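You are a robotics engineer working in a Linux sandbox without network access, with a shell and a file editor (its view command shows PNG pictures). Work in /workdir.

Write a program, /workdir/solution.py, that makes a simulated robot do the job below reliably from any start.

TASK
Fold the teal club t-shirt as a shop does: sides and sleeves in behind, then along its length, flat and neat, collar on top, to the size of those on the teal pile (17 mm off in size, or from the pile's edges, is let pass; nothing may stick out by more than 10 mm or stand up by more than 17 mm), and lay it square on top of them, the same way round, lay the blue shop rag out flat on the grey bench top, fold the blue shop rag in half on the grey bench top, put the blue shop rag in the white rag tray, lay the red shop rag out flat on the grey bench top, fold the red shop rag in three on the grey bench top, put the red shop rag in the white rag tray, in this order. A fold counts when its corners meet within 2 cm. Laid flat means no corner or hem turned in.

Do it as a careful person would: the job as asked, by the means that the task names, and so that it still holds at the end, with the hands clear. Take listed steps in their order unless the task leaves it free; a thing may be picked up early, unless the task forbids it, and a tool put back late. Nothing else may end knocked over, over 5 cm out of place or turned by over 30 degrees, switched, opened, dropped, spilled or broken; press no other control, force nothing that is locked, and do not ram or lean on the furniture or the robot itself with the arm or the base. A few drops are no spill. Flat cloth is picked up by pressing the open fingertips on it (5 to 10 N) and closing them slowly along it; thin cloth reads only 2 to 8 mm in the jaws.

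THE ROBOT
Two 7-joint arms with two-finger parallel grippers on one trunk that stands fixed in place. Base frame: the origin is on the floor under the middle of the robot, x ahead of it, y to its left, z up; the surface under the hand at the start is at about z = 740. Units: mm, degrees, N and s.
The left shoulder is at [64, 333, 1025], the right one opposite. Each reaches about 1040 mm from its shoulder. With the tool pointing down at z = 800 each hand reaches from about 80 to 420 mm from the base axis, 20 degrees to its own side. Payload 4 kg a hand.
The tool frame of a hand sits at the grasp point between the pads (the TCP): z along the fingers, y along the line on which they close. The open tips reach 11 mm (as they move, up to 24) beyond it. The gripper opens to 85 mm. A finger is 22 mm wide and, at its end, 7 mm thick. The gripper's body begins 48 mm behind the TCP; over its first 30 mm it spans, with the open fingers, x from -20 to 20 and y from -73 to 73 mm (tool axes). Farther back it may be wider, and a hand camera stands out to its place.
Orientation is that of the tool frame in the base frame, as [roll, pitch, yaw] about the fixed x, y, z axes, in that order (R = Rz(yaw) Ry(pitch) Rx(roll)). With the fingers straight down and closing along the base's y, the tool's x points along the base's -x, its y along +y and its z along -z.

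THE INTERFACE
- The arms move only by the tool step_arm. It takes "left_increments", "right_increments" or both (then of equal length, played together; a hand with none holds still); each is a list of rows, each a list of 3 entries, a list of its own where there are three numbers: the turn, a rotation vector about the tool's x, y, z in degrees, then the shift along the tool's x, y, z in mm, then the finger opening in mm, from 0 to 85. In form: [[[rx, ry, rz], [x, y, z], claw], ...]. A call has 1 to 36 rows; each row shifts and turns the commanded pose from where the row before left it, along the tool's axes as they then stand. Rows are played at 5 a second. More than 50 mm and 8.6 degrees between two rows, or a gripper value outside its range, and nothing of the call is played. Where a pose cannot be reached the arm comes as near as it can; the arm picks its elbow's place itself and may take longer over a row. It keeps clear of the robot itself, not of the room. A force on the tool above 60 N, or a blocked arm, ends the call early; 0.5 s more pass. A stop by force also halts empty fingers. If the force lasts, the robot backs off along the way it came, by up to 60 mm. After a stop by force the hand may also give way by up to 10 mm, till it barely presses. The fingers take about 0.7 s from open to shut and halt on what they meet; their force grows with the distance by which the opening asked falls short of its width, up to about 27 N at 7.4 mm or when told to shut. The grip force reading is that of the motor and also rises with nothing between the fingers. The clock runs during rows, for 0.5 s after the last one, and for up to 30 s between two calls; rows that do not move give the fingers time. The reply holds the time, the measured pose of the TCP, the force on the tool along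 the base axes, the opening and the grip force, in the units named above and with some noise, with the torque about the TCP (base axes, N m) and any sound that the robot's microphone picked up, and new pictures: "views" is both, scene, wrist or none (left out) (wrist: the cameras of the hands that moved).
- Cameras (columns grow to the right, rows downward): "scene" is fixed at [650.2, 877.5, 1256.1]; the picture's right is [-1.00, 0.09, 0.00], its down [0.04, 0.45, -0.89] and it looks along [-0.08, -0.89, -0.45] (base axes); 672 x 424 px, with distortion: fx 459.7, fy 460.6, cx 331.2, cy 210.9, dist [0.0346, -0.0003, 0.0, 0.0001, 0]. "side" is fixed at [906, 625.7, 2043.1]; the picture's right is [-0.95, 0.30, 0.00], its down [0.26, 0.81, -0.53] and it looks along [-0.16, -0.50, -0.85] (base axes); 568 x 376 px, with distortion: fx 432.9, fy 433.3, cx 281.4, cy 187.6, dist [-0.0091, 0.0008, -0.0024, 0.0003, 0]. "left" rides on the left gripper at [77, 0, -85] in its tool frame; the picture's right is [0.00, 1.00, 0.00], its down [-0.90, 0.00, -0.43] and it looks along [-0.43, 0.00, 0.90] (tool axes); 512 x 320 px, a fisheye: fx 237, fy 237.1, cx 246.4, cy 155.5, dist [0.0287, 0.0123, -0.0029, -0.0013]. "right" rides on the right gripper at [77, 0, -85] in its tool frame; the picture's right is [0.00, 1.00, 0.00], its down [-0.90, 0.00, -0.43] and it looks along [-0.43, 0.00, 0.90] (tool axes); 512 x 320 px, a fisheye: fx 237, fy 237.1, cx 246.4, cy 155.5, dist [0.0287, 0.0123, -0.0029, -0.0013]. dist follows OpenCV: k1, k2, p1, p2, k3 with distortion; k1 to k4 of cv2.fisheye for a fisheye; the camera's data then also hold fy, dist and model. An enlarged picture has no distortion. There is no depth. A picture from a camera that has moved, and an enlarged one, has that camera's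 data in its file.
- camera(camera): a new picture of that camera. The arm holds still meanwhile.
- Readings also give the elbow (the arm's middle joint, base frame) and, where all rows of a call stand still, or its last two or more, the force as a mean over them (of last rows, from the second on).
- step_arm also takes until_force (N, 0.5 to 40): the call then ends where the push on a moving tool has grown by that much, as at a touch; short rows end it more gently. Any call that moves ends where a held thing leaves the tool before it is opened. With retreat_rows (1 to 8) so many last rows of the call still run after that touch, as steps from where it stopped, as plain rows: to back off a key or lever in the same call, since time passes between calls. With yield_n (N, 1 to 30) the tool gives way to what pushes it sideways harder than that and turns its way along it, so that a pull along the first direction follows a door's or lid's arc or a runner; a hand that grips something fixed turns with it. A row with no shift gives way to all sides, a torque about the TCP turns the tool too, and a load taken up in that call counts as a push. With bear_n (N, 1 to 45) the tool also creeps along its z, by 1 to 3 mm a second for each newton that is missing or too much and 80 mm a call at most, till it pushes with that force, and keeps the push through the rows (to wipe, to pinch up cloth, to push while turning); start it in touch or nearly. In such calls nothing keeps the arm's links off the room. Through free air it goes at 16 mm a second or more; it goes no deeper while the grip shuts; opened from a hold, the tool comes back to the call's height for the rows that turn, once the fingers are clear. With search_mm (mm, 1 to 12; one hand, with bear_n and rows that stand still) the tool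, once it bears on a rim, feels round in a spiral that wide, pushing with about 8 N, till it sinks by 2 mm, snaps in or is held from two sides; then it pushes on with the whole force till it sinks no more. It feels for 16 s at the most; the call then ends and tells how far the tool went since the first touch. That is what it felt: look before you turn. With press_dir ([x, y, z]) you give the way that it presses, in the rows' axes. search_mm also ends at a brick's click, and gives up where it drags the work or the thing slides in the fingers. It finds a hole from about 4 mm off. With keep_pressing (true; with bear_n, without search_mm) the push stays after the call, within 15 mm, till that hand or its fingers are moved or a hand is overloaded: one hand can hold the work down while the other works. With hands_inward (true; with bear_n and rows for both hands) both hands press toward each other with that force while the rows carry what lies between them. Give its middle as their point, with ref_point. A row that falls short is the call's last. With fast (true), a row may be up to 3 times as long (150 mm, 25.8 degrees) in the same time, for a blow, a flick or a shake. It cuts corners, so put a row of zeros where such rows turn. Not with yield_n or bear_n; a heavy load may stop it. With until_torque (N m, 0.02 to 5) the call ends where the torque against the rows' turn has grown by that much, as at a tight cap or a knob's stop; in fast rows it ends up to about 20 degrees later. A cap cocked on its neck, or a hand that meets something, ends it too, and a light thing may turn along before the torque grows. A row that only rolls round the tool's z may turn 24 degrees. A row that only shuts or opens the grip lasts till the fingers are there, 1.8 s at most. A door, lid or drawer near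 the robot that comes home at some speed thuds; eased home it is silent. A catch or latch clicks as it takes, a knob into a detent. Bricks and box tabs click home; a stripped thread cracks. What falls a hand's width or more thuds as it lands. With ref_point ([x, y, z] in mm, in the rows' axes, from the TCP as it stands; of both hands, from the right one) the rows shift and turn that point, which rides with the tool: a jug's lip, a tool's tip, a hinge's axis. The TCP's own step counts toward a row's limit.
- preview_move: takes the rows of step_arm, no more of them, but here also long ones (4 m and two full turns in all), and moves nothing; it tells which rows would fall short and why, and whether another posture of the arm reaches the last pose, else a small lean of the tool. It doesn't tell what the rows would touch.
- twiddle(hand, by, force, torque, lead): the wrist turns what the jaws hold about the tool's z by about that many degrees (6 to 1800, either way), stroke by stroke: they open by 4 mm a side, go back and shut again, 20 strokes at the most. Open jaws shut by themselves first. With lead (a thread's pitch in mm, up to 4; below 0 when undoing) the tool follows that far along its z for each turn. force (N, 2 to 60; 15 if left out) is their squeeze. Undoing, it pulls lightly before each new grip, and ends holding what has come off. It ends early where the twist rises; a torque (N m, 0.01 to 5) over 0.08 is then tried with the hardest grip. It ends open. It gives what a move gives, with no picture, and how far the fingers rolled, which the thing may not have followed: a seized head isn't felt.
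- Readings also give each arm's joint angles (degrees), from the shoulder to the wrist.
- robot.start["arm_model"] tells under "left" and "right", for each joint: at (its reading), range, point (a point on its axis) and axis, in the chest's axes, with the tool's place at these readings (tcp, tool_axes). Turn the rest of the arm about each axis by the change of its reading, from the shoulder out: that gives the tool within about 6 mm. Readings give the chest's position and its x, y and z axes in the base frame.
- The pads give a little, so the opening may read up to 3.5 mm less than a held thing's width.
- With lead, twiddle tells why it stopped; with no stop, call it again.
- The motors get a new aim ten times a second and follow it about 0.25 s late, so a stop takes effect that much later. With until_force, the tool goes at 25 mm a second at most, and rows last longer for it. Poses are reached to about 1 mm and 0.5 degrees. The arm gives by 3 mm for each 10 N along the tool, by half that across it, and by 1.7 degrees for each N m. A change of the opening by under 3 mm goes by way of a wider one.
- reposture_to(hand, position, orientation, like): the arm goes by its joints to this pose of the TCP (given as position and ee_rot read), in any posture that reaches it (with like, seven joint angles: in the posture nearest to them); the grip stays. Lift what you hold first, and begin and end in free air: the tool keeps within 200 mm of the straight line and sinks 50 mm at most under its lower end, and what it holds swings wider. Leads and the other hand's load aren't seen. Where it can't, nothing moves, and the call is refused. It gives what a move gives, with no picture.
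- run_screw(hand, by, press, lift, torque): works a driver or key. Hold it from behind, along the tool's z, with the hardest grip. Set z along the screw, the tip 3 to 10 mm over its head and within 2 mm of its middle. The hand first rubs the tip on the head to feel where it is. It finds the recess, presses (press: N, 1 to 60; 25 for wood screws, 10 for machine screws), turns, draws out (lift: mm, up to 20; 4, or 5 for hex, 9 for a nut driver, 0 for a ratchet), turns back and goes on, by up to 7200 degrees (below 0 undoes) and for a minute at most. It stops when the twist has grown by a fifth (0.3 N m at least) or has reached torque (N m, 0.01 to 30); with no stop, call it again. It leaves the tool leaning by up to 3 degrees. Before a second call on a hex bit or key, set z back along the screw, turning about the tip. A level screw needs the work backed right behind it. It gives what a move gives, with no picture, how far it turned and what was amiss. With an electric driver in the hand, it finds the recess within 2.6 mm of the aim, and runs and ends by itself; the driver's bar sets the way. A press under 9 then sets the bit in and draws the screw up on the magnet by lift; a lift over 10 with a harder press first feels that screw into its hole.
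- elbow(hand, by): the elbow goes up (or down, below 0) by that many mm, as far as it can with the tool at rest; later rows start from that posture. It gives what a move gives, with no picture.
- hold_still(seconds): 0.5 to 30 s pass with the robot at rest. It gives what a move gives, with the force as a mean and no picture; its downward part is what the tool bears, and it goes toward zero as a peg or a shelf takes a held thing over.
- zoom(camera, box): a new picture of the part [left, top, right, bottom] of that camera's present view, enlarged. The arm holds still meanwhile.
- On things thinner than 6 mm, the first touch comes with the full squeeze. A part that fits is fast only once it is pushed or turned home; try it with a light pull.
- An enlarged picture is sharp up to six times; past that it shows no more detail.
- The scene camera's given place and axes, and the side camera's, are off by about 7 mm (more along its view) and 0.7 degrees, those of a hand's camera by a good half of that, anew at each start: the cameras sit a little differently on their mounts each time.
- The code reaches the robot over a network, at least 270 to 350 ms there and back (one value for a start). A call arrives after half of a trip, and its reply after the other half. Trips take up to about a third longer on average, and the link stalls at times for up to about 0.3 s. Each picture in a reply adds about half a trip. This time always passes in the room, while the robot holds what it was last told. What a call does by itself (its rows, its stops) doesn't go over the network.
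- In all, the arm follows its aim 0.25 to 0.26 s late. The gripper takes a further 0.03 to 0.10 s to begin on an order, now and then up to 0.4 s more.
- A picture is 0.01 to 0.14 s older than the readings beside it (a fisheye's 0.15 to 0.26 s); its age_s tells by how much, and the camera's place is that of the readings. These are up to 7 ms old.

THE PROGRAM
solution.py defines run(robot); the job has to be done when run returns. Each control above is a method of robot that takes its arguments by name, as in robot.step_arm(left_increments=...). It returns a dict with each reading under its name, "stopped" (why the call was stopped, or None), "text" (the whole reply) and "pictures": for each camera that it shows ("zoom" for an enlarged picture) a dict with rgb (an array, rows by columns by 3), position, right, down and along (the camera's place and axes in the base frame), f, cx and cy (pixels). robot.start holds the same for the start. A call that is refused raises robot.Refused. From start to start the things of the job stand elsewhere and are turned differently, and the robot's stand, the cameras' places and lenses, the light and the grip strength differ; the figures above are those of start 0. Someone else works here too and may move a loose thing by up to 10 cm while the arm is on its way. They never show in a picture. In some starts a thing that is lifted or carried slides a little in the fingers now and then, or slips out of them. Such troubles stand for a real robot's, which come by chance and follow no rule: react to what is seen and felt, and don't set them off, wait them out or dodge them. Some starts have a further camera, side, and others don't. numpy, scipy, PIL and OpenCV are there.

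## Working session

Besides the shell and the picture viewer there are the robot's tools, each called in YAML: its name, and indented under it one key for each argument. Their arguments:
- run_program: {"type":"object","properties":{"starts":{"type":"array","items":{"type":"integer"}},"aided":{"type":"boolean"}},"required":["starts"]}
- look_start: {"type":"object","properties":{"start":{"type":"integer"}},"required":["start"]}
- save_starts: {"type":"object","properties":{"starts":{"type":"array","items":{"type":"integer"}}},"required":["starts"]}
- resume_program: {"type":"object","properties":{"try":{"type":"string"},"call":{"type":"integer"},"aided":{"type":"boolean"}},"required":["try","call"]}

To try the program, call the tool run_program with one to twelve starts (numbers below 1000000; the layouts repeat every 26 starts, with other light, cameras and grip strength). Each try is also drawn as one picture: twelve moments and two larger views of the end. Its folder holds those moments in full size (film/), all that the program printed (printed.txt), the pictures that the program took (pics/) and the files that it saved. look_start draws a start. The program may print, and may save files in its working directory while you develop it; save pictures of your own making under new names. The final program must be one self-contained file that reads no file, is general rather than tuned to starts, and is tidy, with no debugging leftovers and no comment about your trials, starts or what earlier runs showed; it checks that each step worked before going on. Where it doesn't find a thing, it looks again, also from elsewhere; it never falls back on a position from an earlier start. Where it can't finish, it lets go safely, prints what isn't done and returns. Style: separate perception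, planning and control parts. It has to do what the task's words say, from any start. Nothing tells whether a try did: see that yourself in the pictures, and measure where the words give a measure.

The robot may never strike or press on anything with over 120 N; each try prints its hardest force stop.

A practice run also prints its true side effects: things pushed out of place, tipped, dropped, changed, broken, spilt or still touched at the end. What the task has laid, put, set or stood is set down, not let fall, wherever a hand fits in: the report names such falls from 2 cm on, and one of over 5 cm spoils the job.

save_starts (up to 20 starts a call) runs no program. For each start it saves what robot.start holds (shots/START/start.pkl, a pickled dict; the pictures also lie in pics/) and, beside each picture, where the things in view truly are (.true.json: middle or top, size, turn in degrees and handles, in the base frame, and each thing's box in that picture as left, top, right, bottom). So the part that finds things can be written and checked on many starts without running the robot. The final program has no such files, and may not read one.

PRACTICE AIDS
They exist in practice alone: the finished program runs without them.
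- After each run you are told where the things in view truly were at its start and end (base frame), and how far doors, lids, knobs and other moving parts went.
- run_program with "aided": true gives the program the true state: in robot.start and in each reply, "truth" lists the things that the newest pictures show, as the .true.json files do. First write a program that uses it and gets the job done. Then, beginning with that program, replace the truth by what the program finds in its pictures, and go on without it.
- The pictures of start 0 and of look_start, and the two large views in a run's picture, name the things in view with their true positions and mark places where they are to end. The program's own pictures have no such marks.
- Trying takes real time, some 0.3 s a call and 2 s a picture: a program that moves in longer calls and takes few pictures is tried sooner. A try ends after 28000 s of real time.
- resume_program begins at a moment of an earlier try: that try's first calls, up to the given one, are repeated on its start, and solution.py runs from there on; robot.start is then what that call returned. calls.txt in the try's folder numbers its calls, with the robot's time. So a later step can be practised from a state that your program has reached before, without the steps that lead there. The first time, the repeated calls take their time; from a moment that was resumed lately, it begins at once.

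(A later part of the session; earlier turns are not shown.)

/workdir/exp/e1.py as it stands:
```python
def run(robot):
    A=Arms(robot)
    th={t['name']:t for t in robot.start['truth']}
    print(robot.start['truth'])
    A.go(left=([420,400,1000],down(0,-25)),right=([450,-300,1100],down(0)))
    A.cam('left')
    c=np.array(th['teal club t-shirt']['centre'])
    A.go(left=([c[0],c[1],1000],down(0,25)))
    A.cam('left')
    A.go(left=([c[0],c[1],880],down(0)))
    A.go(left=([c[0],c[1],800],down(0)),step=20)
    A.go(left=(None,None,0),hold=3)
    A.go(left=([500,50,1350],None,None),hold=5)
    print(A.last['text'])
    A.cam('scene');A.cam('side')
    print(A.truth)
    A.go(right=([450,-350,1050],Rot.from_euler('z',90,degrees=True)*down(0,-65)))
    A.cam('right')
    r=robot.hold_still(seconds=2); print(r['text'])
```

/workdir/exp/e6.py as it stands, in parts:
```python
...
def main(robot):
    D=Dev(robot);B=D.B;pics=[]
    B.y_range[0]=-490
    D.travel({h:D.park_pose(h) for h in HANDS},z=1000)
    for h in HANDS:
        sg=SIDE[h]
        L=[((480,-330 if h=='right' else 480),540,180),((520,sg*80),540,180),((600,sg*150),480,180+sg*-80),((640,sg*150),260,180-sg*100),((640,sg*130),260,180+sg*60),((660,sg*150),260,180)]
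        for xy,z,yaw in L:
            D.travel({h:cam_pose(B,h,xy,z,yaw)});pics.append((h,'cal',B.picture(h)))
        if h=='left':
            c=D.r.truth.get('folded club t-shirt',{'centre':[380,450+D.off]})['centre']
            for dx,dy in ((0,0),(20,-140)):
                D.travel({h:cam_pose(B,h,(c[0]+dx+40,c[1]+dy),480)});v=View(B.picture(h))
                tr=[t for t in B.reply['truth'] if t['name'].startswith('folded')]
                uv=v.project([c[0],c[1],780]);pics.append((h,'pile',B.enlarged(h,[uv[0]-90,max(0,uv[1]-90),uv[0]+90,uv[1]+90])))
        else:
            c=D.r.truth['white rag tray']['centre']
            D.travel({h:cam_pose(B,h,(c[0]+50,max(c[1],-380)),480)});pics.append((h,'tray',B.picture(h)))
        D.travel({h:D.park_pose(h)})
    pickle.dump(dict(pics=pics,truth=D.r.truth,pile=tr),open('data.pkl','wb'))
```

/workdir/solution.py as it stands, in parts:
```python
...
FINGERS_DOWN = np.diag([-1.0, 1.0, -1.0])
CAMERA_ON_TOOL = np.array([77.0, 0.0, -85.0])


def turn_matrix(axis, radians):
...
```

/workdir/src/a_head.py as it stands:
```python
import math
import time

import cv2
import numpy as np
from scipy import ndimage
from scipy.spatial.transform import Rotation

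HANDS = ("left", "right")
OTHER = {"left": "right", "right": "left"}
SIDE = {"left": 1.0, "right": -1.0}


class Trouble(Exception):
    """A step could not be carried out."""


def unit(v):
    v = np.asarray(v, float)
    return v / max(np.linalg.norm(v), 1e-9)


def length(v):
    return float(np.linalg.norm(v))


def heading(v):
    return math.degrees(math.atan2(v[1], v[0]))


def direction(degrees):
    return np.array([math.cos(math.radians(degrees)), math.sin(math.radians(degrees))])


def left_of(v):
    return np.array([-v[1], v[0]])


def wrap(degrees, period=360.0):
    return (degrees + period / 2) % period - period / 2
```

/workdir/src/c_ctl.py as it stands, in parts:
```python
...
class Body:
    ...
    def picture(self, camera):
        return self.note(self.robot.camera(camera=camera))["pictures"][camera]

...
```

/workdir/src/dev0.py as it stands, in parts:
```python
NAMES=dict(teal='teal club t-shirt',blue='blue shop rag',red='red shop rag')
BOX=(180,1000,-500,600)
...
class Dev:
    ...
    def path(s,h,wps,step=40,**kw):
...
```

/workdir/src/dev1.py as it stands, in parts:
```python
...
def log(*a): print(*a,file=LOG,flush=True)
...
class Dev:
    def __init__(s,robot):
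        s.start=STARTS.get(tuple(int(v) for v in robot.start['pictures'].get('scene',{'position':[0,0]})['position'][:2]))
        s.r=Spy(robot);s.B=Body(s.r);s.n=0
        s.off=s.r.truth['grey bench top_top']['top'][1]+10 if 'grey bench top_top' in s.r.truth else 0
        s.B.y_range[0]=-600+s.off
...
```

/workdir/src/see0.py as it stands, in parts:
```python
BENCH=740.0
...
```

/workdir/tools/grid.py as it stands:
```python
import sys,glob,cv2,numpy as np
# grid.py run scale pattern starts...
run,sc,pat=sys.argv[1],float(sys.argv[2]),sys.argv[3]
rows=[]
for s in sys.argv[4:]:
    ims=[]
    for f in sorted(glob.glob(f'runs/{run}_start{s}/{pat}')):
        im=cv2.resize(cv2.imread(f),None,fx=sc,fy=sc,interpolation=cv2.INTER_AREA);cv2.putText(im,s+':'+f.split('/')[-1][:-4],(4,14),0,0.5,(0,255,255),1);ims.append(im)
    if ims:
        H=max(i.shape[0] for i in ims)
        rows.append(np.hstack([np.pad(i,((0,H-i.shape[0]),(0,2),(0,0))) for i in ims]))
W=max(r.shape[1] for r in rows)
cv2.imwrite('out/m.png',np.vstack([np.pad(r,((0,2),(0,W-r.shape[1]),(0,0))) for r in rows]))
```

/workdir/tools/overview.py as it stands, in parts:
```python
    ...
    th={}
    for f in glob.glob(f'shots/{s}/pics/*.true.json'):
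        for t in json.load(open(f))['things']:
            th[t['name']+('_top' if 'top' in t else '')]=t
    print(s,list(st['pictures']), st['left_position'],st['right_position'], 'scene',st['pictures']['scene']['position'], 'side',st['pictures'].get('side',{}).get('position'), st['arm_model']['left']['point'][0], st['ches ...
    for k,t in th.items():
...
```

```bash
cd /workdir; cat > src/d_cam.py <<'E'


# ======================================================================================
# Perception: cameras
# ======================================================================================

class Grid:
    """A top view of part of the bench: rows run toward the robot, columns to its right."""

    def __init__(self, low, high, cell):
        self.cell = cell
        self.corner = np.array(high, float)
        self.shape = tuple(int(v) for v in np.ceil((self.corner - np.asarray(low)) / cell))

    @classmethod
    def around(cls, points, margin, cell):
        points = np.reshape(points, (-1, 2))
        return cls(points.min(0) - margin, points.max(0) + margin, cell)

    def places(self):
        return self.corner - self.cell * np.stack(np.indices(self.shape), -1)

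    def place(self, cells):
        return self.corner - self.cell * np.asarray(cells, float)

    def index(self, places):
        return (self.corner - np.asarray(places, float)) / self.cell

    def points(self, mask):
        return self.place(np.argwhere(mask))

    def read(self, image, places):
        cells = np.moveaxis(self.index(places), -1, 0)
        return ndimage.map_coordinates(image, cells, order=1, mode="nearest")

    def fill(self, polygon):
        mask = np.zeros(self.shape, np.uint8)
        cv2.fillPoly(mask, [np.round(self.index(polygon)[:, ::-1] * 8).astype(np.int32)], 1, shift=3)
        return mask > 0


class View:
    """A picture of a hand's camera; mount corrects the camera's turn (radians) and place."""

    FINGER = np.array([[x, y, z] for x in (-14, 14) for y, z in ((39, 14), (53, 14), (39, -25), (80, -25), (80, -70))])
    PALM = np.array([[x, y, z] for x in (-22, 30) for y in (-80, 80) for z in (-44, -80)])

    def __init__(self, picture, mount=np.zeros(6)):
        self.rgb = picture["rgb"]
        self.given_axes = np.array([picture["right"], picture["down"], picture["along"]], float)
        self.given_place = np.array(picture["position"], float)
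        self.focal = np.array([picture["f"], picture.get("fy", picture["f"])], float)
        self.middle = np.array([picture["cx"], picture["cy"]], float)
        self.bend = np.array(picture["dist"], float) if picture.get("model") == "fisheye" else None
        self.correct(mount)

    def correct(self, mount):
        self.axes = Rotation.from_rotvec(mount[:3]).as_matrix() @ self.given_axes
        self.place = self.given_place + mount[3:] @ self.given_axes

    def pixels(self, rays):
        across = np.hypot(rays[..., 0], rays[..., 1]) + 1e-9
        angle = np.arctan2(across, rays[..., 2])
        if self.bend is None:
            radius = np.tan(np.minimum(angle, 1.3))
        else:
            radius = angle * np.polyval([*self.bend[::-1], 1], np.minimum(angle, 1.3) ** 2)
        return rays[..., :2] * (radius / across)[..., None] * self.focal + self.middle

    def rays(self, places, z):
        """The lines of sight to places at a height, in the camera's axes."""
        places = np.asarray(places, float)
        return (np.concatenate([places, np.full(places.shape[:-1] + (1,), z)], -1) - self.place) @ self.axes.T

    def project(self, places, z):
        return self.pixels(self.rays(places, z))

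    def meet(self, rays, z):
        """Where lines of sight meet a height."""
        rays = rays @ self.axes
        return self.place[:2] + rays[..., :2] * (z - self.place[2]) / rays[..., 2:]

    def clear(self):
        """The pixels that the open fingers do not hide."""
        mask = np.ones(self.rgb.shape[:2], np.uint8)
        for part in (self.FINGER, self.FINGER * (1, -1, 1), self.PALM):
            rays = (part - CAMERA_ON_TOOL) @ CAMERA_AXES.T
            outline = np.concatenate([a + (rays - a) * t for a in rays for t in (0, 0.25, 0.5)])
            spots = np.clip(self.pixels(outline), -4000, 4000).astype(np.int32)
            cv2.fillConvexPoly(mask, cv2.convexHull(spots), 0)
        return mask

    def top(self, grid, z):
        """The picture as seen from straight above, and where it holds anything."""
        rays = self.rays(grid.places(), z)
        spots = self.pixels(rays).astype(np.float32)
        image = cv2.remap(self.rgb, spots, None, cv2.INTER_CUBIC, borderMode=cv2.BORDER_REPLICATE)
        seen = cv2.remap(self.clear(), spots, None, cv2.INTER_NEAREST) > 0
        return image, seen & (rays[..., 2] > 0.52 * np.linalg.norm(rays, axis=-1))


def log_colours(image, blur=0.8):
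    """Brightness, redness and blueness, on scales on which the light only adds an offset."""
    red, green, blue = np.moveaxis(np.log(cv2.GaussianBlur(image.astype(np.float32), (0, 0), blur) + 3), -1, 0)
    return np.stack([(red + green + blue) / 3, red - green, blue - green], -1)


def grain_matches(first, second, grid, reach):
    """Pairs of places at which two top views show the same patch of the bench's grain."""
    (a, a_good), (b, b_good) = first, second
    half, pairs = 18, []
    both = cv2.erode((a_good & b_good).astype(np.uint8), np.ones((2 * half + 1,) * 2), borderValue=0)
    edge = half + reach
    for row in range(edge, grid.shape[0] - edge, half):
        for column in range(edge, grid.shape[1] - edge, half):
            if not both[row, column]:
                continue
            score = cv2.matchTemplate(b[row - edge:row + edge + 1, column - edge:column + edge + 1],
                                      a[row - half:row + half + 1, column - half:column + half + 1],
                                      cv2.TM_CCOEFF_NORMED)
            i, k = np.unravel_index(score.argmax(), score.shape)
            if score[i, k] > 0.5 and 0 < i < 2 * reach and 0 < k < 2 * reach:
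                fine = [(s[0] - s[2]) / (2 * (s[0] - 2 * s[1] + s[2]) - 1e-9)
                        for s in (score[i - 1:i + 2, k], score[i, k - 1:k + 2])]
                pairs.append([(row, column), (row + i - reach + fine[0], column + k - reach + fine[1])])
    return grid.place(np.reshape(pairs, (-1, 2, 2)))


def bench_grain(view, grid, z):
    image, seen = view.top(grid, z)
    colours = log_colours(image)
    usual = np.median(colours[seen], axis=0)
    good = seen & (np.abs(colours - usual) < (0.45, 0.07, 0.07)).all(-1)
    grain = colours[..., 0] - cv2.GaussianBlur(colours[..., 0], (0, 0), 5)
    return np.clip(grain, -0.06, 0.06), cv2.morphologyEx(good.astype(np.uint8), cv2.MORPH_CLOSE, np.ones((3, 3))) > 0


def calibrate(shots, bench):
    """The mounts of the hands' cameras and the bench's height that make the pictures agree."""
    grid = Grid((220, -500), (960, 560), 2.0)
    views = [View(picture) for _, picture in shots]
    doubt = np.array(2 * ([0.007] * 3 + [3.0] * 3) + [3.0])

    def apply(errors):
        mounts = dict(zip(HANDS, (errors * doubt)[:12].reshape(2, 6)))
        for (hand, _), view in zip(shots, views):
            view.correct(mounts[hand])
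        return mounts, bench + errors[12] * doubt[12]

    def misses(errors):
        z = apply(errors)[1]
        return np.concatenate([(a.meet(ra, z) - b.meet(rb, z)).ravel() for a, ra, b, rb in links] + [errors])

    errors = np.zeros(13)
    for reach in (10, 3):
        z = apply(errors)[1]
        grains = [bench_grain(view, grid, z) for view in views]
        links = []
        for i, k in itertools.combinations(range(len(views)), 2):
            pairs = grain_matches(grains[i], grains[k], grid, reach)
            links.append((views[i], views[i].rays(pairs[:, 0], z), views[k], views[k].rays(pairs[:, 1], z)))
        errors = least_squares(misses, errors, loss="soft_l1").x
    return apply(errors)
E
python3 - <<'E'
import re
s=open('/workdir/src/a_head.py').read()
s=s.replace('import math\n','import itertools\nimport math\n').replace('from scipy.spatial.transform','from scipy.optimize import least_squares\nfrom scipy.spatial.transform')
open('/workdir/src/a_head.py','w').write(s)
s=open('/workdir/src/b_kin.py').read()
s=s.replace('CAMERA_ON_TOOL = np.array([77.0, 0.0, -85.0])\n','CAMERA_ON_TOOL = np.array([77.0, 0.0, -85.0])\nCAMERA_AXES = np.array([[0.0, 1.0, 0.0], [-0.902, 0.0, -0.432], [-0.432, 0.0, 0.902]])\n')
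open('/workdir/src/b_kin.py','w').write(s)
E
cat > tools/load.py <<'E'
import glob,pickle,sys,os
import numpy as np
np.set_printoptions(precision=1,suppress=True,linewidth=170)
def load(g,upto='z'):
    src=''.join(open(f).read() for f in sorted(glob.glob('/workdir/src/[a-z]_*.py')) if os.path.basename(f)[0]<=upto)
    open('/workdir/out/all.py','w').write(src)
    exec(compile(src,'/workdir/out/all.py','exec'),g)
E
cat > tools/t_cal.py <<'E'
from load import *
load(globals())
for s in sys.argv[1:]:
    d=pickle.load(open(f'runs/008_start{s}/data.pkl','rb'))
    shots=[(h,p) for h,t,p in d['pics'] if t=='cal']
    out=[]
    for sel in (range(12),(0,1,2,3,6,7,8,9),(0,1,4,5,6,7,10,11),(0,1,2,6,7,8)):
        t=time.time();m,z=calibrate([shots[i] for i in sel],740.)
        # effect on a typical view
        e=[]
        for i in (1,7):
            v=View(shots[i][1]);r=v.rays([[500,0],[700,200],[300,-200]],740.);v.correct(m[shots[i][0]]);e+=[(v.meet(r,z)-[[500,0],[700,200],[300,-200]]).ravel()]
        print(s,'%.1fs'%(time.time()-t),'z %.1f'%z,np.degrees(m['left'][:3]).round(2),m['left'][3:],*e)
v=View(shots[1][1]);cv2.imwrite('out/m.png',(v.rgb*(0.5+0.5*v.clear()[...,None])).astype(np.uint8)[:,:,::-1])
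E
python3 tools/t_cal.py 0 3 5 7
```

```text
0 2.5s z 737.9 [ 0.5  0.1 -0.1] [-3.  -3.2  0.8] [-1.7  4.  -1.5  3.5 -2.8  3.7] [-2.6 -1.9 -2.4 -1.7 -3.5 -2.9]
0 1.4s z 739.2 [ 0.4  0.1 -0.1] [-3.1 -2.5 -0.1] [-1.7  4.1 -1.4  3.5 -2.8  3.9] [-2.5 -1.8 -2.4 -1.7 -3.6 -2.8]
0 1.4s z 738.8 [ 0.4  0.2 -0.1] [-2.4 -3.2  0.1] [-1.3  4.  -0.9  3.2 -2.5  4.1] [-3.  -1.6 -2.4 -1.8 -4.1 -2.1]
0 1.0s z 737.9 [ 0.4  0.2 -0.1] [-2.  -2.4  0.5] [-1.6  3.9 -1.   3.5 -2.7  3.8] [-2.5 -1.9 -2.3 -1.9 -3.6 -2.8]
3 2.5s z 748.5 [ 0.   0.2 -0.3] [ 4.7  6.  -2.7] [-5.6 -3.2 -6.  -5.9 -5.  -0.4] [-5.  -0.  -2.   1.2 -9.1 -2.4]
3 1.5s z 742.4 [-0.   0.2 -0.2] [5.  5.6 2.5] [-5.8 -3.2 -6.  -5.4 -5.2 -0.7] [-5.2 -0.4 -1.7  1.5 -9.6 -3.1]
3 1.4s z 760.3 [ 0.1  0.1 -0.3] [  3.9   9.1 -14.6] [-5.8 -2.7 -6.1 -5.2 -5.5 -0.1] [-5.2 -0.  -2.2  1.5 -9.2 -2.6]
3 1.0s z 741.1 [-0.1  0.2 -0.2] [5.  6.1 3.9] [-6.  -3.3 -6.1 -5.3 -5.3 -0.6] [-5.4 -0.5 -1.8  1.5 -9.3 -2.9]
5 2.5s z 774.2 [ 0.1 -0.2 -0.1] [  1.7  10.  -32.2] [-1.6 -3.3 -1.9 -3.5 -1.9 -3.6] [-4.5 -5.4 -5.6 -8.4 -6.1 -5.3]
5 1.3s z 778.7 [-0.1 -0.1  0. ] [  2.2  13.4 -37.1] [-2.  -3.2 -1.9 -2.6 -2.  -3.7] [-4.5 -5.8 -5.3 -8.  -6.2 -6.1]
5 1.4s z 746.1 [ 0.1 -0.2 -0.1] [ 1.   2.3 -5.8] [-1.9 -2.7 -2.  -2.8 -2.6 -3.4] [-4.6 -5.5 -5.7 -8.2 -6.5 -5.7]
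5 1.0s z 747.1 [-0.2 -0.1  0.1] [ 2.1  5.4 -6.5] [-1.9 -3.1 -1.8 -2.5 -1.8 -3.5] [-4.3 -5.6 -5.  -7.7 -6.1 -5.8]
7 2.4s z 741.3 [ 0.6  0.4 -0.1] [ 0.5 -3.1  0.2] [-2.7  3.5 -3.2  1.6 -2.8  4.8] [-1.2  1.9  1.4  4.8 -4.2 -1.4]
7 1.4s z 739.2 [ 0.6  0.4 -0. ] [ 1.2 -3.5  2.2] [-3.   3.2 -3.7  1.6 -2.7  4.2] [-1.1  1.6  1.3  4.9 -3.5 -1.9]
7 1.4s z 743.5 [ 0.6  0.4 -0.1] [ 0.3 -2.6 -1.9] [-2.5  3.6 -3.2  1.9 -2.5  4.7] [-0.8  2.1  1.6  5.1 -3.6 -1.4]
7 1.0s z 738.8 [ 0.6  0.5 -0. ] [ 1.5 -3.   2.5] [-3.   3.1 -3.6  1.7 -2.7  4.2] [-1.2  1.5  1.3  5.  -3.6 -1.8]
```

View /workdir/out/m.png

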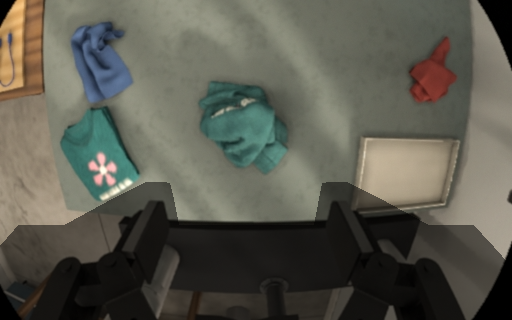

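```bash
cd /workdir; python3 - <<'E'
s=open('src/d_cam.py').read()
i=s.index('def calibrate')
s=s[:i]+'''def calibrate(shots):
    """The mounts of the hands' cameras that make these pictures agree on the bench's grain."""
    grid = Grid((220, -500), (960, 560), 2.0)
    views = [View(picture) for _, picture in shots]
    doubt = np.array(2 * ([0.007] * 3 + [3.0] * 3))

    def apply(errors):
        mounts = dict(zip(HANDS, (errors * doubt).reshape(2, 6)))
        for (hand, _), view in zip(shots, views):
            view.correct(mounts[hand])
        return mounts

    def misses(errors):
        apply(errors)
        return np.concatenate([(a.meet(ra, BENCH) - b.meet(rb, BENCH)).ravel() for a, ra, b, rb in links] + [errors])

    errors = np.zeros(12)
    for reach in (10, 3):
        apply(errors)
        grains = [bench_grain(view, grid) for view in views]
        links = []
        for i, k in itertools.combinations(range(len(views)), 2):
            pairs = grain_matches(grains[i], grains[k], grid, reach)
            links.append((views[i], views[i].rays(pairs[:, 0], BENCH), views[k], views[k].rays(pairs[:, 1], BENCH)))
        errors = least_squares(misses, errors, loss="soft_l1").x
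    return apply(errors)
'''
s=s.replace("def bench_grain(view, grid, z):\n    image, seen = view.top(grid, z)","def bench_grain(view, grid):\n    image, seen = view.top(grid, BENCH)")
s=s.replace("((39, 14), (53, 14),","((40, 11), (51, 11),").replace("for x in (-14, 14)","for x in (-12, 12)")
open('src/d_cam.py','w').write(s)
s=open('src/a_head.py').read()
s=s.replace('SIDE = {"left": 1.0, "right": -1.0}\n','SIDE = {"left": 1.0, "right": -1.0}\nBENCH = 740.0\n')
open('src/a_head.py','w').write(s)
E
cat > tools/t_col.py <<'E'
from load import *
load(globals())
np.set_printoptions(precision=2)
rows=[];M={}
for s in (0,1,3,5,7,8,9,11,14,15,16,19):
    d=pickle.load(open(f'runs/008_start{s}/data.pkl','rb'))
    shots=[(h,p) for h,t,p in d['pics'] if t=='cal'];m=calibrate(shots);M[s]=m
    g=Grid((180,-660),(800,740),2.)
    for i in (1,7):
        v=View(shots[i][1],m[shots[i][0]]);im,seen=v.top(g,760.);c=log_colours(im)
        b=np.median(c[seen],0);o=[]
        for n in ('teal club t-shirt','blue shop rag','red shop rag','white rag tray'):
            k=np.linalg.norm(g.places()-d['truth'][n]['centre'][:2],axis=-1)<40
            o+=[np.median(c[k],0)-b]
        print(s,i,b,*o)
    v=View(d['pics'][6][2],m['left']);t=d['pile'][0]
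    g=Grid.around(t['centre'][:2],170,0.8);im,seen=v.top(g,780.);im=im[:,:,::-1].copy()
    ax=direction(t['yaw']+90)
    P=np.array([t['centre'][:2]+ax*a*114.5+left_of(ax)*b*94.5 for a,b in((1,1),(1,-1),(-1,-1),(-1,1))])
    cv2.polylines(im,[(g.index(P)[:,::-1]*8).astype(np.int32)],True,(0,255,255),1,cv2.LINE_AA,3);rows.append(im[:425,:425])
    print(d['pile'])
pickle.dump(M,open('out/mounts.pkl','wb'))
cv2.imwrite('out/m.png',np.vstack([np.hstack(rows[i:i+4]) for i in (0,4,8)]))
E
python3 tools/t_col.py | grep -v name
```

```text
0 1 [ 4.74 -0.05 -0.06] [-0.22 -0.44  0.05] [-0.59 -0.23  0.41] [-0.59  0.83 -0.04] [ 0.33  0.08 -0.02]
0 7 [ 4.66 -0.02 -0.08] [-0.31 -0.46  0.07] [-0.66 -0.24  0.43] [-0.44  0.83 -0.03] [ 0.44  0.08 -0.02]
1 1 [ 4.83 -0.05 -0.05] [-0.09 -0.43  0.04] [-0.39 -0.21  0.38] [-0.48  0.81 -0.04] [ 0.4   0.08 -0.03]
1 7 [ 4.98 -0.01 -0.06] [ 0.06 -0.41  0.04] [-0.45 -0.21  0.38] [-0.44  0.79 -0.04] [ 0.28  0.09 -0.04]
3 1 [ 4.71 -0.04  0.01] [-0.3  -0.44  0.04] [-0.45 -0.21  0.39] [-0.55  0.84 -0.04] [ 0.32  0.08 -0.03]
3 7 [ 4.83 -0.02 -0.03] [-0.29 -0.44  0.05] [-0.62 -0.23  0.41] [-0.44  0.82 -0.04] [ 0.45  0.08 -0.03]
5 1 [ 4.77 -0.01 -0.14] [-0.26 -0.42  0.04] [-0.54 -0.22  0.4 ] [-0.51  0.81 -0.05] [ 0.33  0.08 -0.03]
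5 7 [ 4.67 -0.08 -0.11] [-0.29 -0.43  0.04] [-0.71 -0.25  0.42] [-0.43  0.82 -0.05] [ 0.46  0.09 -0.02]
7 1 [ 4.76 -0.01 -0.12] [-0.11 -0.43  0.04] [-0.31 -0.2   0.39] [-0.56  0.82 -0.05] [ 0.34  0.09 -0.03]
7 7 [ 4.7  -0.04 -0.12] [-0.02 -0.42  0.04] [-0.37 -0.21  0.4 ] [-0.54  0.83 -0.05] [ 0.31  0.09 -0.03]
8 1 [ 4.35 -0.02 -0.08] [-0.28 -0.47  0.06] [-0.64 -0.27  0.44] [-0.7   0.89 -0.06] [ 0.45  0.09 -0.02]
8 7 [ 4.84 -0.06 -0.06] [-0.42 -0.45  0.06] [-0.71 -0.26  0.41] [-0.49  0.82 -0.04] [ 0.38  0.08 -0.03]
9 1 [ 4.86 -0.03 -0.07] [ 0.09 -0.41  0.05] [-0.59 -0.23  0.41] [-0.67  0.83 -0.05] [ 0.32  0.08 -0.03]
9 7 [ 4.93  0.01 -0.09] [ 0.11 -0.41  0.05] [-0.64 -0.23  0.41] [-0.59  0.83 -0.05] [ 0.31  0.08 -0.03]
11 1 [ 4.74 -0.06 -0.06] [-0.23 -0.43  0.03] [ 0.03 -0.2   0.37] [-0.69  0.81 -0.04] [ 0.38  0.09 -0.03]
11 7 [ 4.7  -0.04 -0.09] [-0.01 -0.43  0.03] [-0.03 -0.2   0.38] [-0.54  0.81 -0.04] [ 0.35  0.09 -0.03]
14 1 [ 4.69  0.02 -0.09] [-0.21 -0.43  0.05] [-0.32 -0.21  0.41] [-0.69  0.84 -0.06] [ 0.37  0.09 -0.03]
14 7 [ 4.62 -0.01 -0.08] [-0.26 -0.44  0.05] [-0.4  -0.22  0.42] [-0.61  0.84 -0.05] [ 0.33  0.09 -0.03]
15 1 [ 4.9  -0.01 -0.11] [-0.36 -0.45  0.04] [-0.62 -0.23  0.39] [-0.52  0.81 -0.05] [ 0.4   0.06 -0.02]
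15 7 [ 5.29  0.01 -0.12] [-0.29 -0.44  0.04] [-0.69 -0.22  0.38] [-0.42  0.78 -0.04] [ 0.25 -0.01  0.08]
16 1 [ 4.68 -0.02 -0.11] [ 0.17 -0.4   0.02] [-0.1  -0.19  0.37] [-0.76  0.79 -0.02] [ 0.22  0.09 -0.05]
16 7 [ 4.6   0.   -0.13] [ 0.13 -0.4   0.01] [-0.17 -0.2   0.38] [-0.64  0.8  -0.02] [ 0.19  0.09 -0.05]
19 1 [ 4.86 -0.03 -0.09] [-0.05 -0.42  0.04] [-0.09 -0.2   0.38] [-0.54  0.79 -0.04] [ 0.46  0.09 -0.03]
19 7 [ 4.67  0.03 -0.11] [ 0.08 -0.42  0.04] [-0.17 -0.2   0.4 ] [-0.52  0.81 -0.05] [ 0.34  0.09 -0.04]
```

View /workdir/out/m.png

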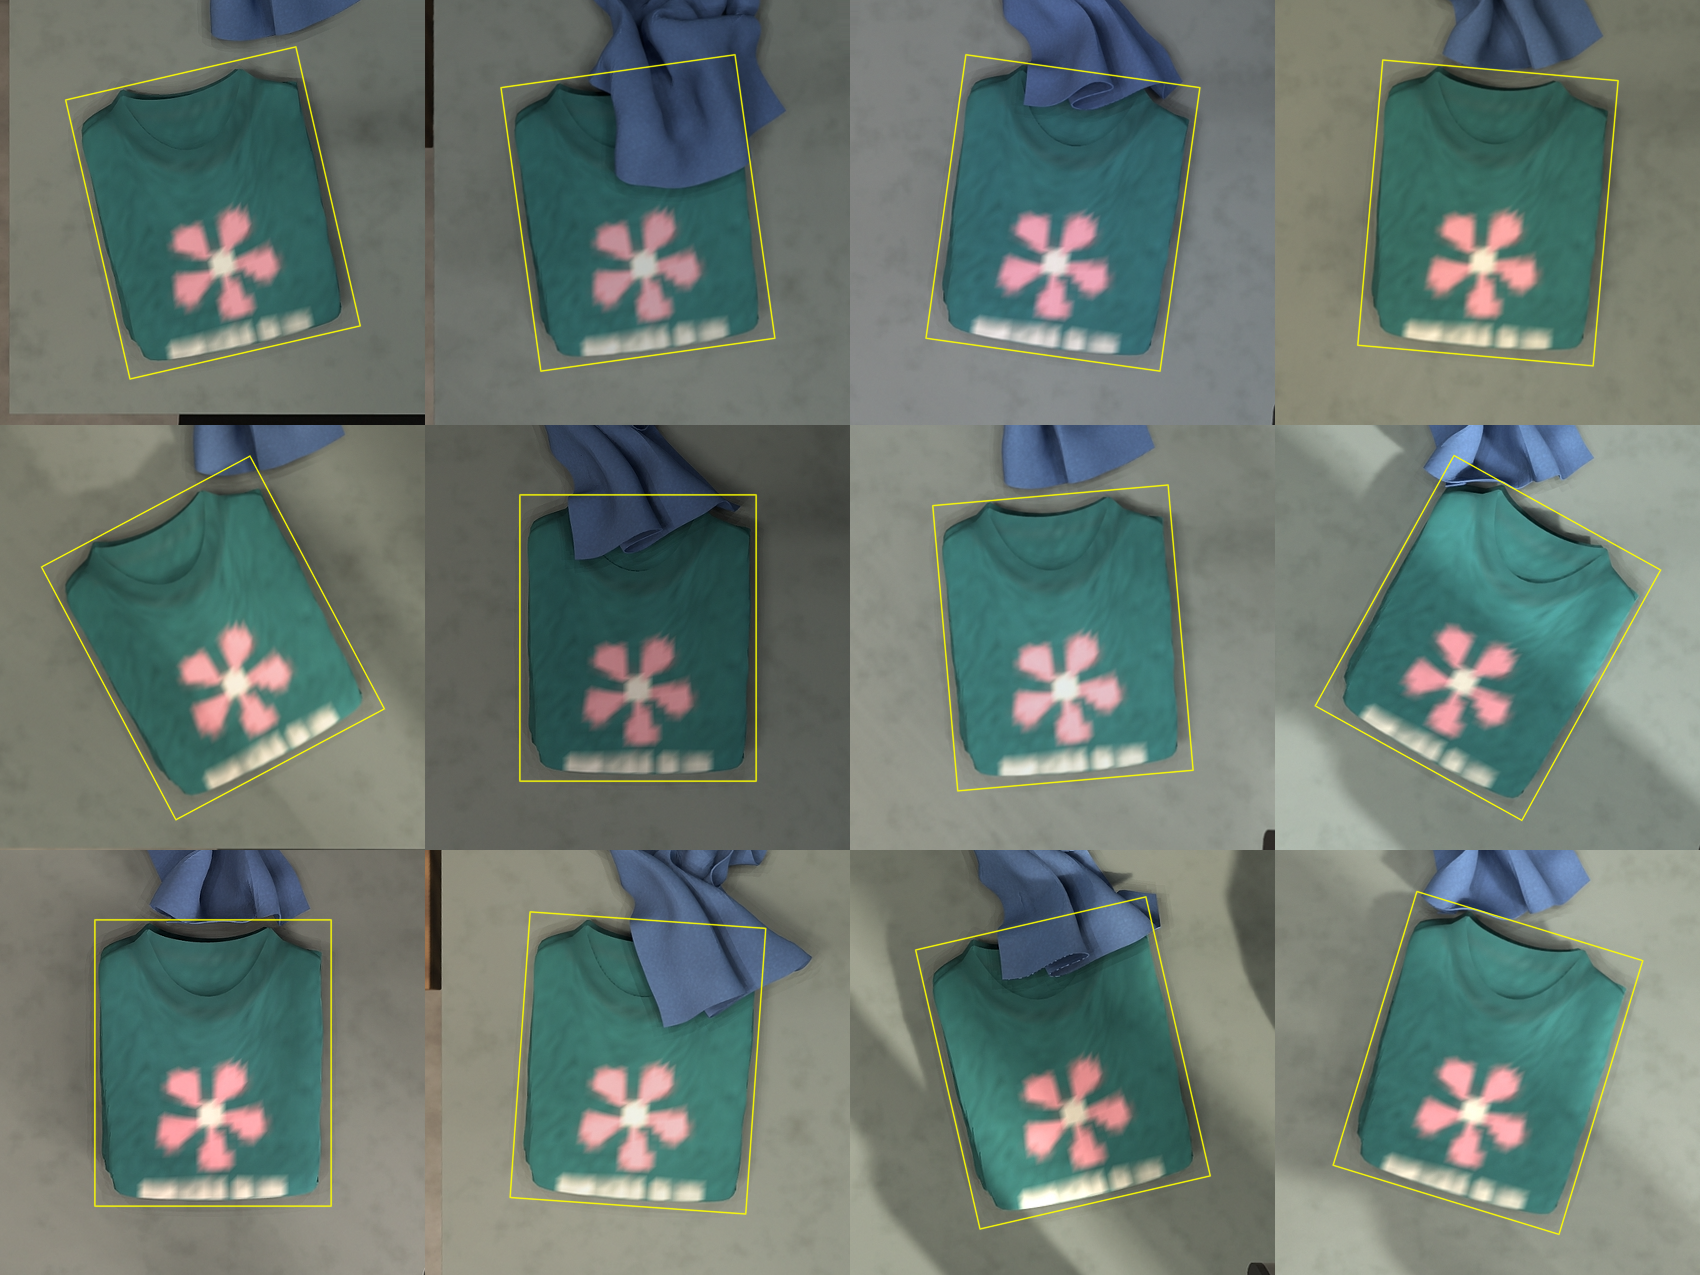

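```bash
cd /workdir; ls runs/006_start0 runs/007_start0; python3 tools/grid.py 006 0.3 'o*.png' 0 2 4 5 6 7 9 10; cp out/m.png out/m1.png; python3 tools/grid.py 007 0.3 'o*.png' 0 2 5 7; cat exp/e5.py
```

```text
runs/006_start0:
calls.txt
film.png
log.txt
o01.png
o02.png
o03.png
o04.png
printed.txt
solution.py

runs/007_start0:
calls.txt
film.png
log.txt
o01.png
o02.png
o03.png
o04.png
o05.png
printed.txt
solution.py
def main(robot):
    D=Dev(robot);B=D.B;off=D.off
    V={0:0,2:1,3:0,5:1,7:0,12:1}[D.start]
    D.travel({h:D.park_pose(h) for h in HANDS},z=1000)
    D.travel({'left':D.look_pose('left',(420,430+off),380)})
    B.picture('left');log(B.reply['truth']);B.enlarged('left',[146,20,346,220])
    p=D.T('teal')['centre'];yaw=B.yaw_near('left',p,180)
    C=np.array(D.T('teal')['own_corners'])[:,:2]
    h,o,sg='left','right',1;mode,rows='jig',6
    D.travel({h:make_pose(p,815,yaw)},{h:50});B.play({h:[B.pose(h)]},{h:0})
    c='teal';L1,L2=330,560
    def tip(P,far): 
        d=np.linalg.norm(P-far,axis=1);return P[d>d.max()-25].mean(0)
    def true_tip(P,far):
        C=np.array(D.T(c)['own_corners'])[:,:2];k=np.argmax(np.linalg.norm(C-far,axis=1));return C[k]+unit(P.mean(0)-C[k])*14
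    a=np.array([560,off-sg*220]);b=a+[-40,sg*(L1+60)]
    D.lay1(h,a,b,L1)
    D.travel({o:D.look_pose(o,(520,off-sg*120),450)})
    P=D.look(o,c,'first');t=true_tip(P,b)
    D.release([h]);D.travel({h:D.park_pose(h)})
    D.pinch({o:(t,0)},mode=mode,rows=rows)
    a=np.array([560,off+sg*260]);b=a+[-20,-sg*520]
    D.lay1(o,a,b,L2)
    D.travel({h:D.look_pose(h,(520,off+sg*120),450)})
    P=D.look(h,c,'second');t=true_tip(P,b)
    D.pinch({h:(t,0)},mode=mode,rows=rows)
    D.lay2(330,off+40,x0=700,x1=380)
    for k in range(2):
        D.release(HANDS)
        D.travel({'right':D.park_pose('right'),'left':D.look_pose('left',(500,off),580)})
        P=D.look('left',c,'two%d'%k,zoom=True)
        C=np.array(D.T(c)['own_corners'])[:,:2];cen=P.mean(0)
        pair=(2,3) if k==0 else (0,1)
        pts=sorted([C[i]+unit(cen-C[i])*16 for i in pair],key=lambda p:-p[1]);log('pair',pair,pts)
        closing=heading(pts[0]-pts[1])+90
        D.pinch({'left':(pts[0],closing),'right':(pts[1],closing)},mode=mode,rows=rows)
        if k==0: D.lay2(400,off+40,x0=760,x1=330)
        elif V: D.lay2(440,off+40,x0=780,x1=300)
        else: D.lay2(440,off+40,x0=300,x1=770)
    D.release(HANDS)
    D.travel({'right':D.park_pose('right'),'left':D.look_pose('left',(500,off+40),580)})
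    D.look('left',c,'end',zoom=True)
```

View /workdir/out/m1.png

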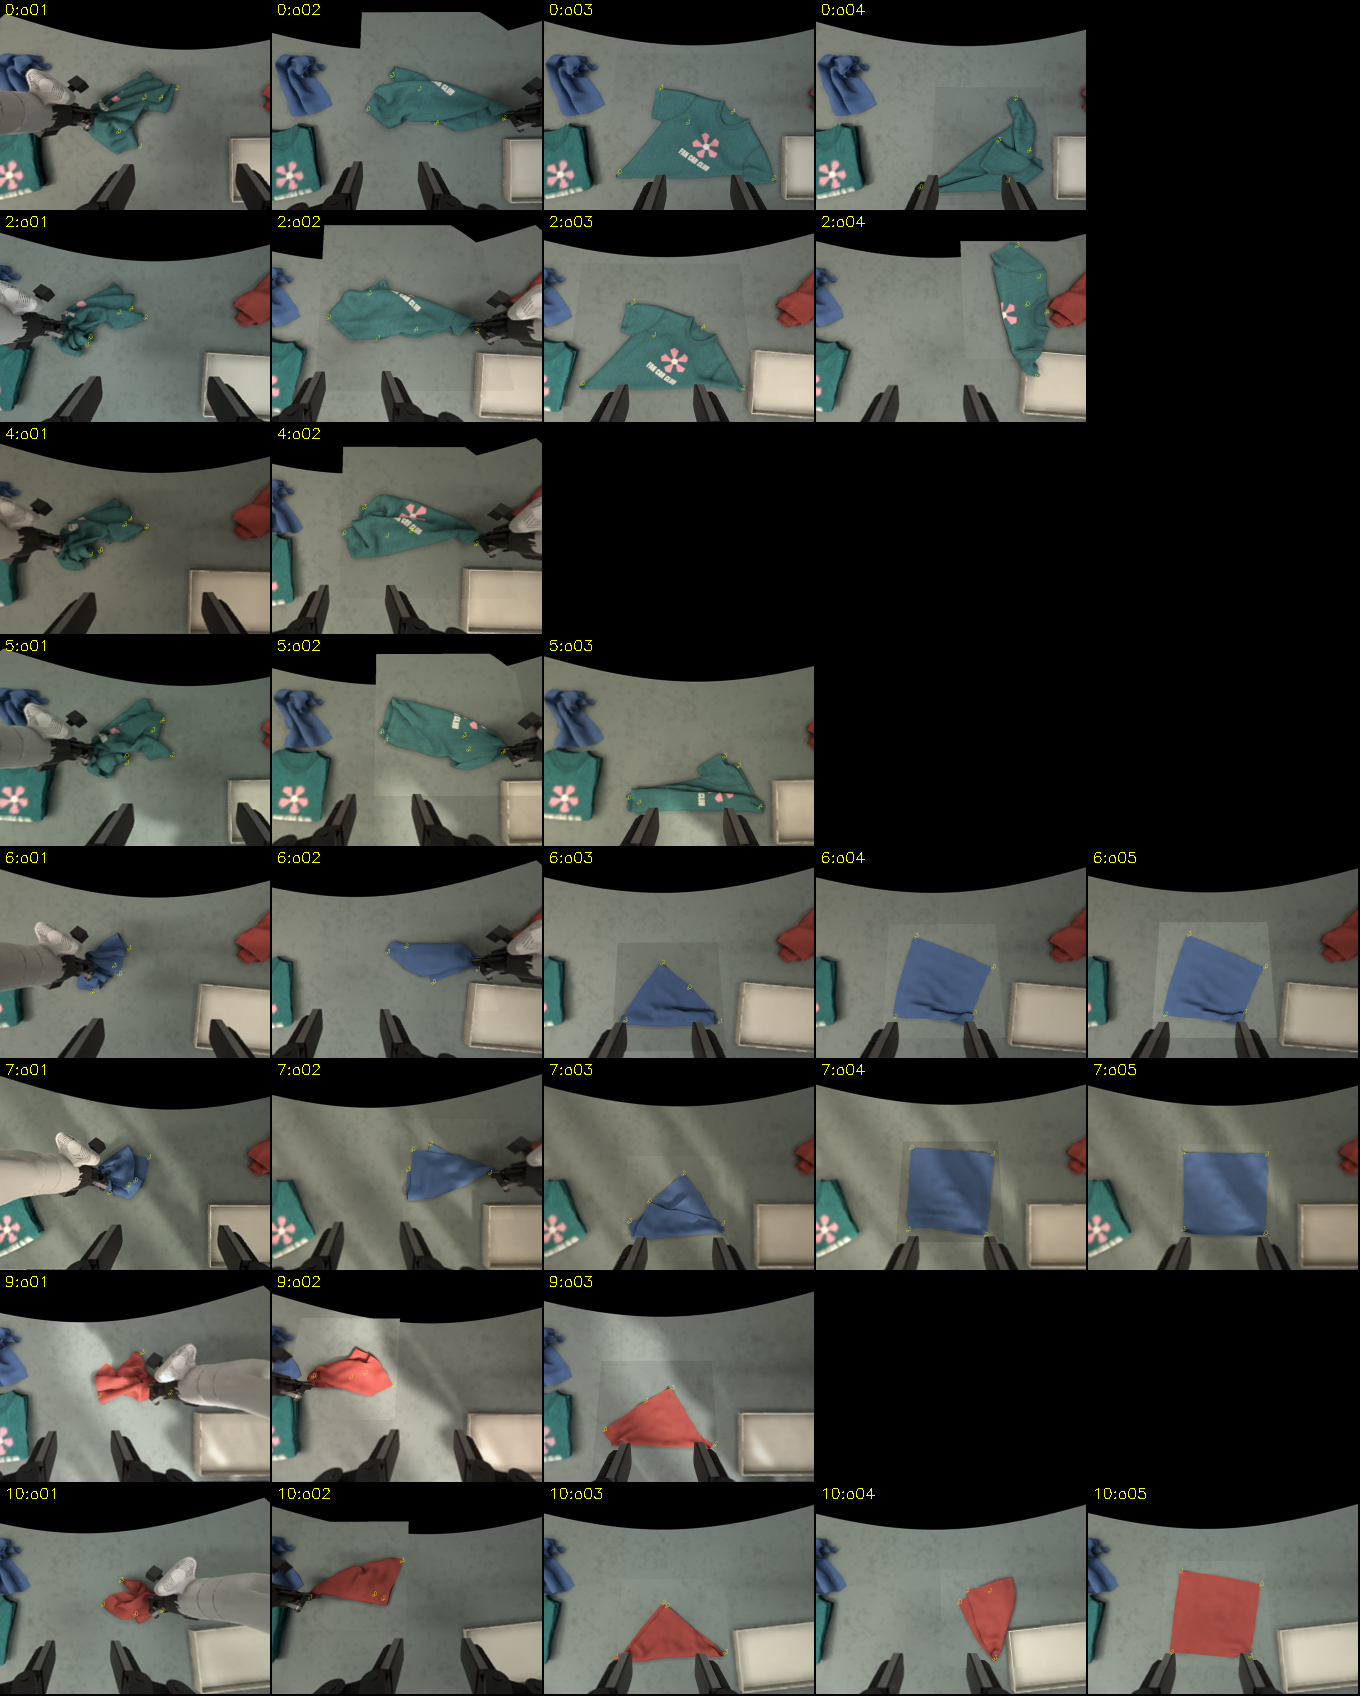

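View /workdir/out/m.png

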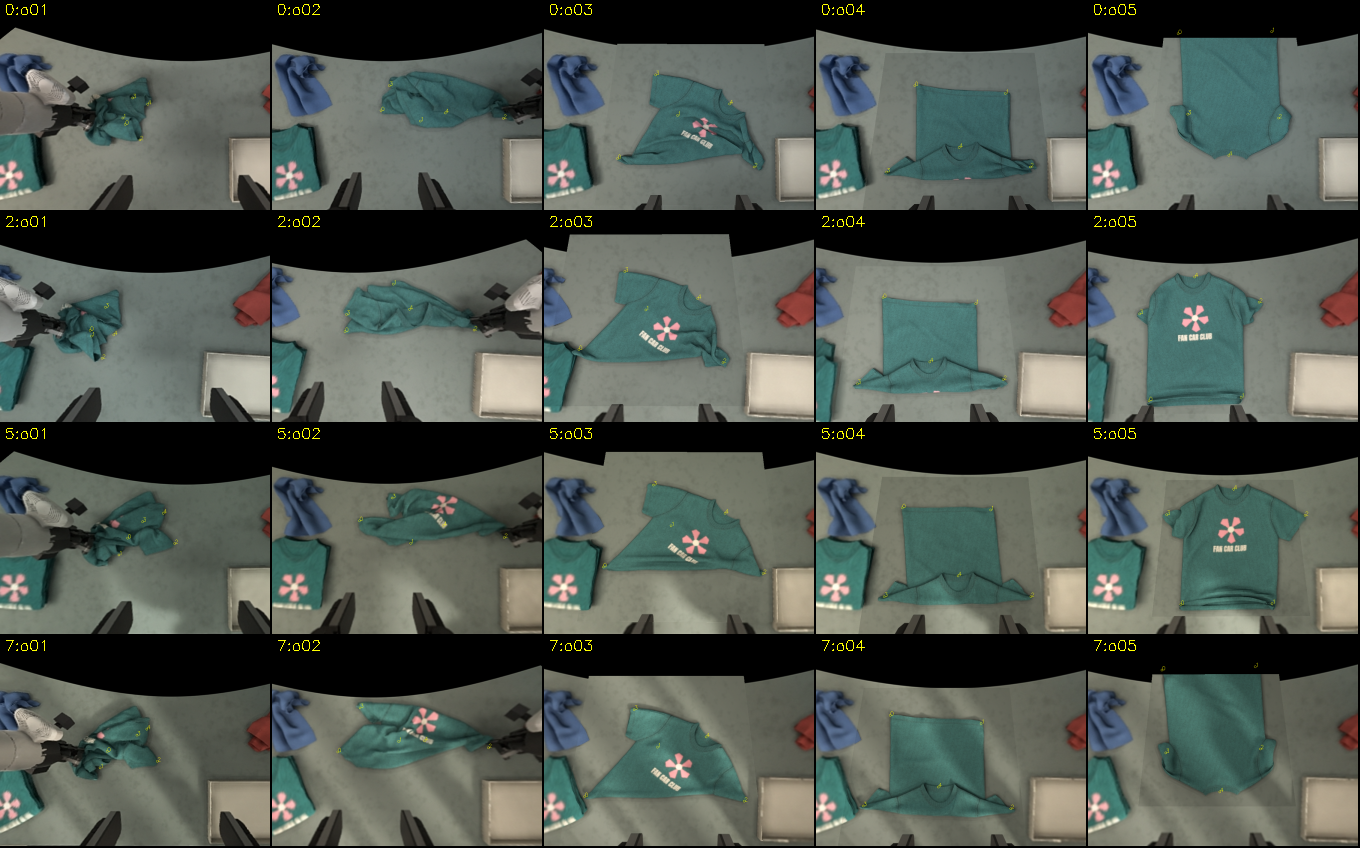

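```bash
cd /workdir; cat > tools/t_lay.py <<'E'
from load import *
import json
load(globals())
ims=[];ALL={}
for s in range(26):
    T={}
    for f in glob.glob(f'shots/{s}/pics/*.true.json'):
        j=json.load(open(f));j=j if isinstance(j,list) else j.get('things',j)
        for t in j: T[t['name']+('_top' if 'top' in t else '')+(str(round(t['centre'][2])) if t['name'].startswith('folded') else '')]=t
    ALL[s]=T
    g=Grid((150,-680),(1050,760),5.);im=np.full(g.shape+(3,),255,np.uint8)
    def rect(c,sz,yaw):
        a=direction(yaw);return np.array([np.array(c[:2])+a*i*sz[0]/2+left_of(a)*k*sz[1]/2 for i,k in((1,1),(1,-1),(-1,-1),(-1,1))])
    t=T.get('grey bench top_top')
    if t: im[g.fill(rect(t['top'],t['size'],t['yaw']))]=200
    for n,t in T.items():
        if n.endswith('_top'): continue
        if 'corners' in t: im[g.fill(np.array(t['corners'])[:,:2])]=dict(t=(120,120,0),b=(255,0,0),r=(0,0,255))[n[0]]
        elif 'size' in t: im[g.fill(rect(t['centre'],t['size'],t['yaw']))]=(0,100,0) if n[0]=='f' else (90,90,90)
    for y in(330,-330): cv2.circle(im,tuple(int(v) for v in g.index((60,y))[::-1]),143,(0,160,255))
    cv2.putText(im,str(s),(3,14),0,0.5,(0,0,0));ims.append(im)
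pickle.dump(ALL,open('out/layouts.pkl','wb'))
ims+=[ims[0]*0]*4
cv2.imwrite('out/m.png',np.vstack([np.hstack(ims[i:i+6]) for i in range(0,30,6)]))
E
python3 tools/t_lay.py
```

```text
(no output)
```

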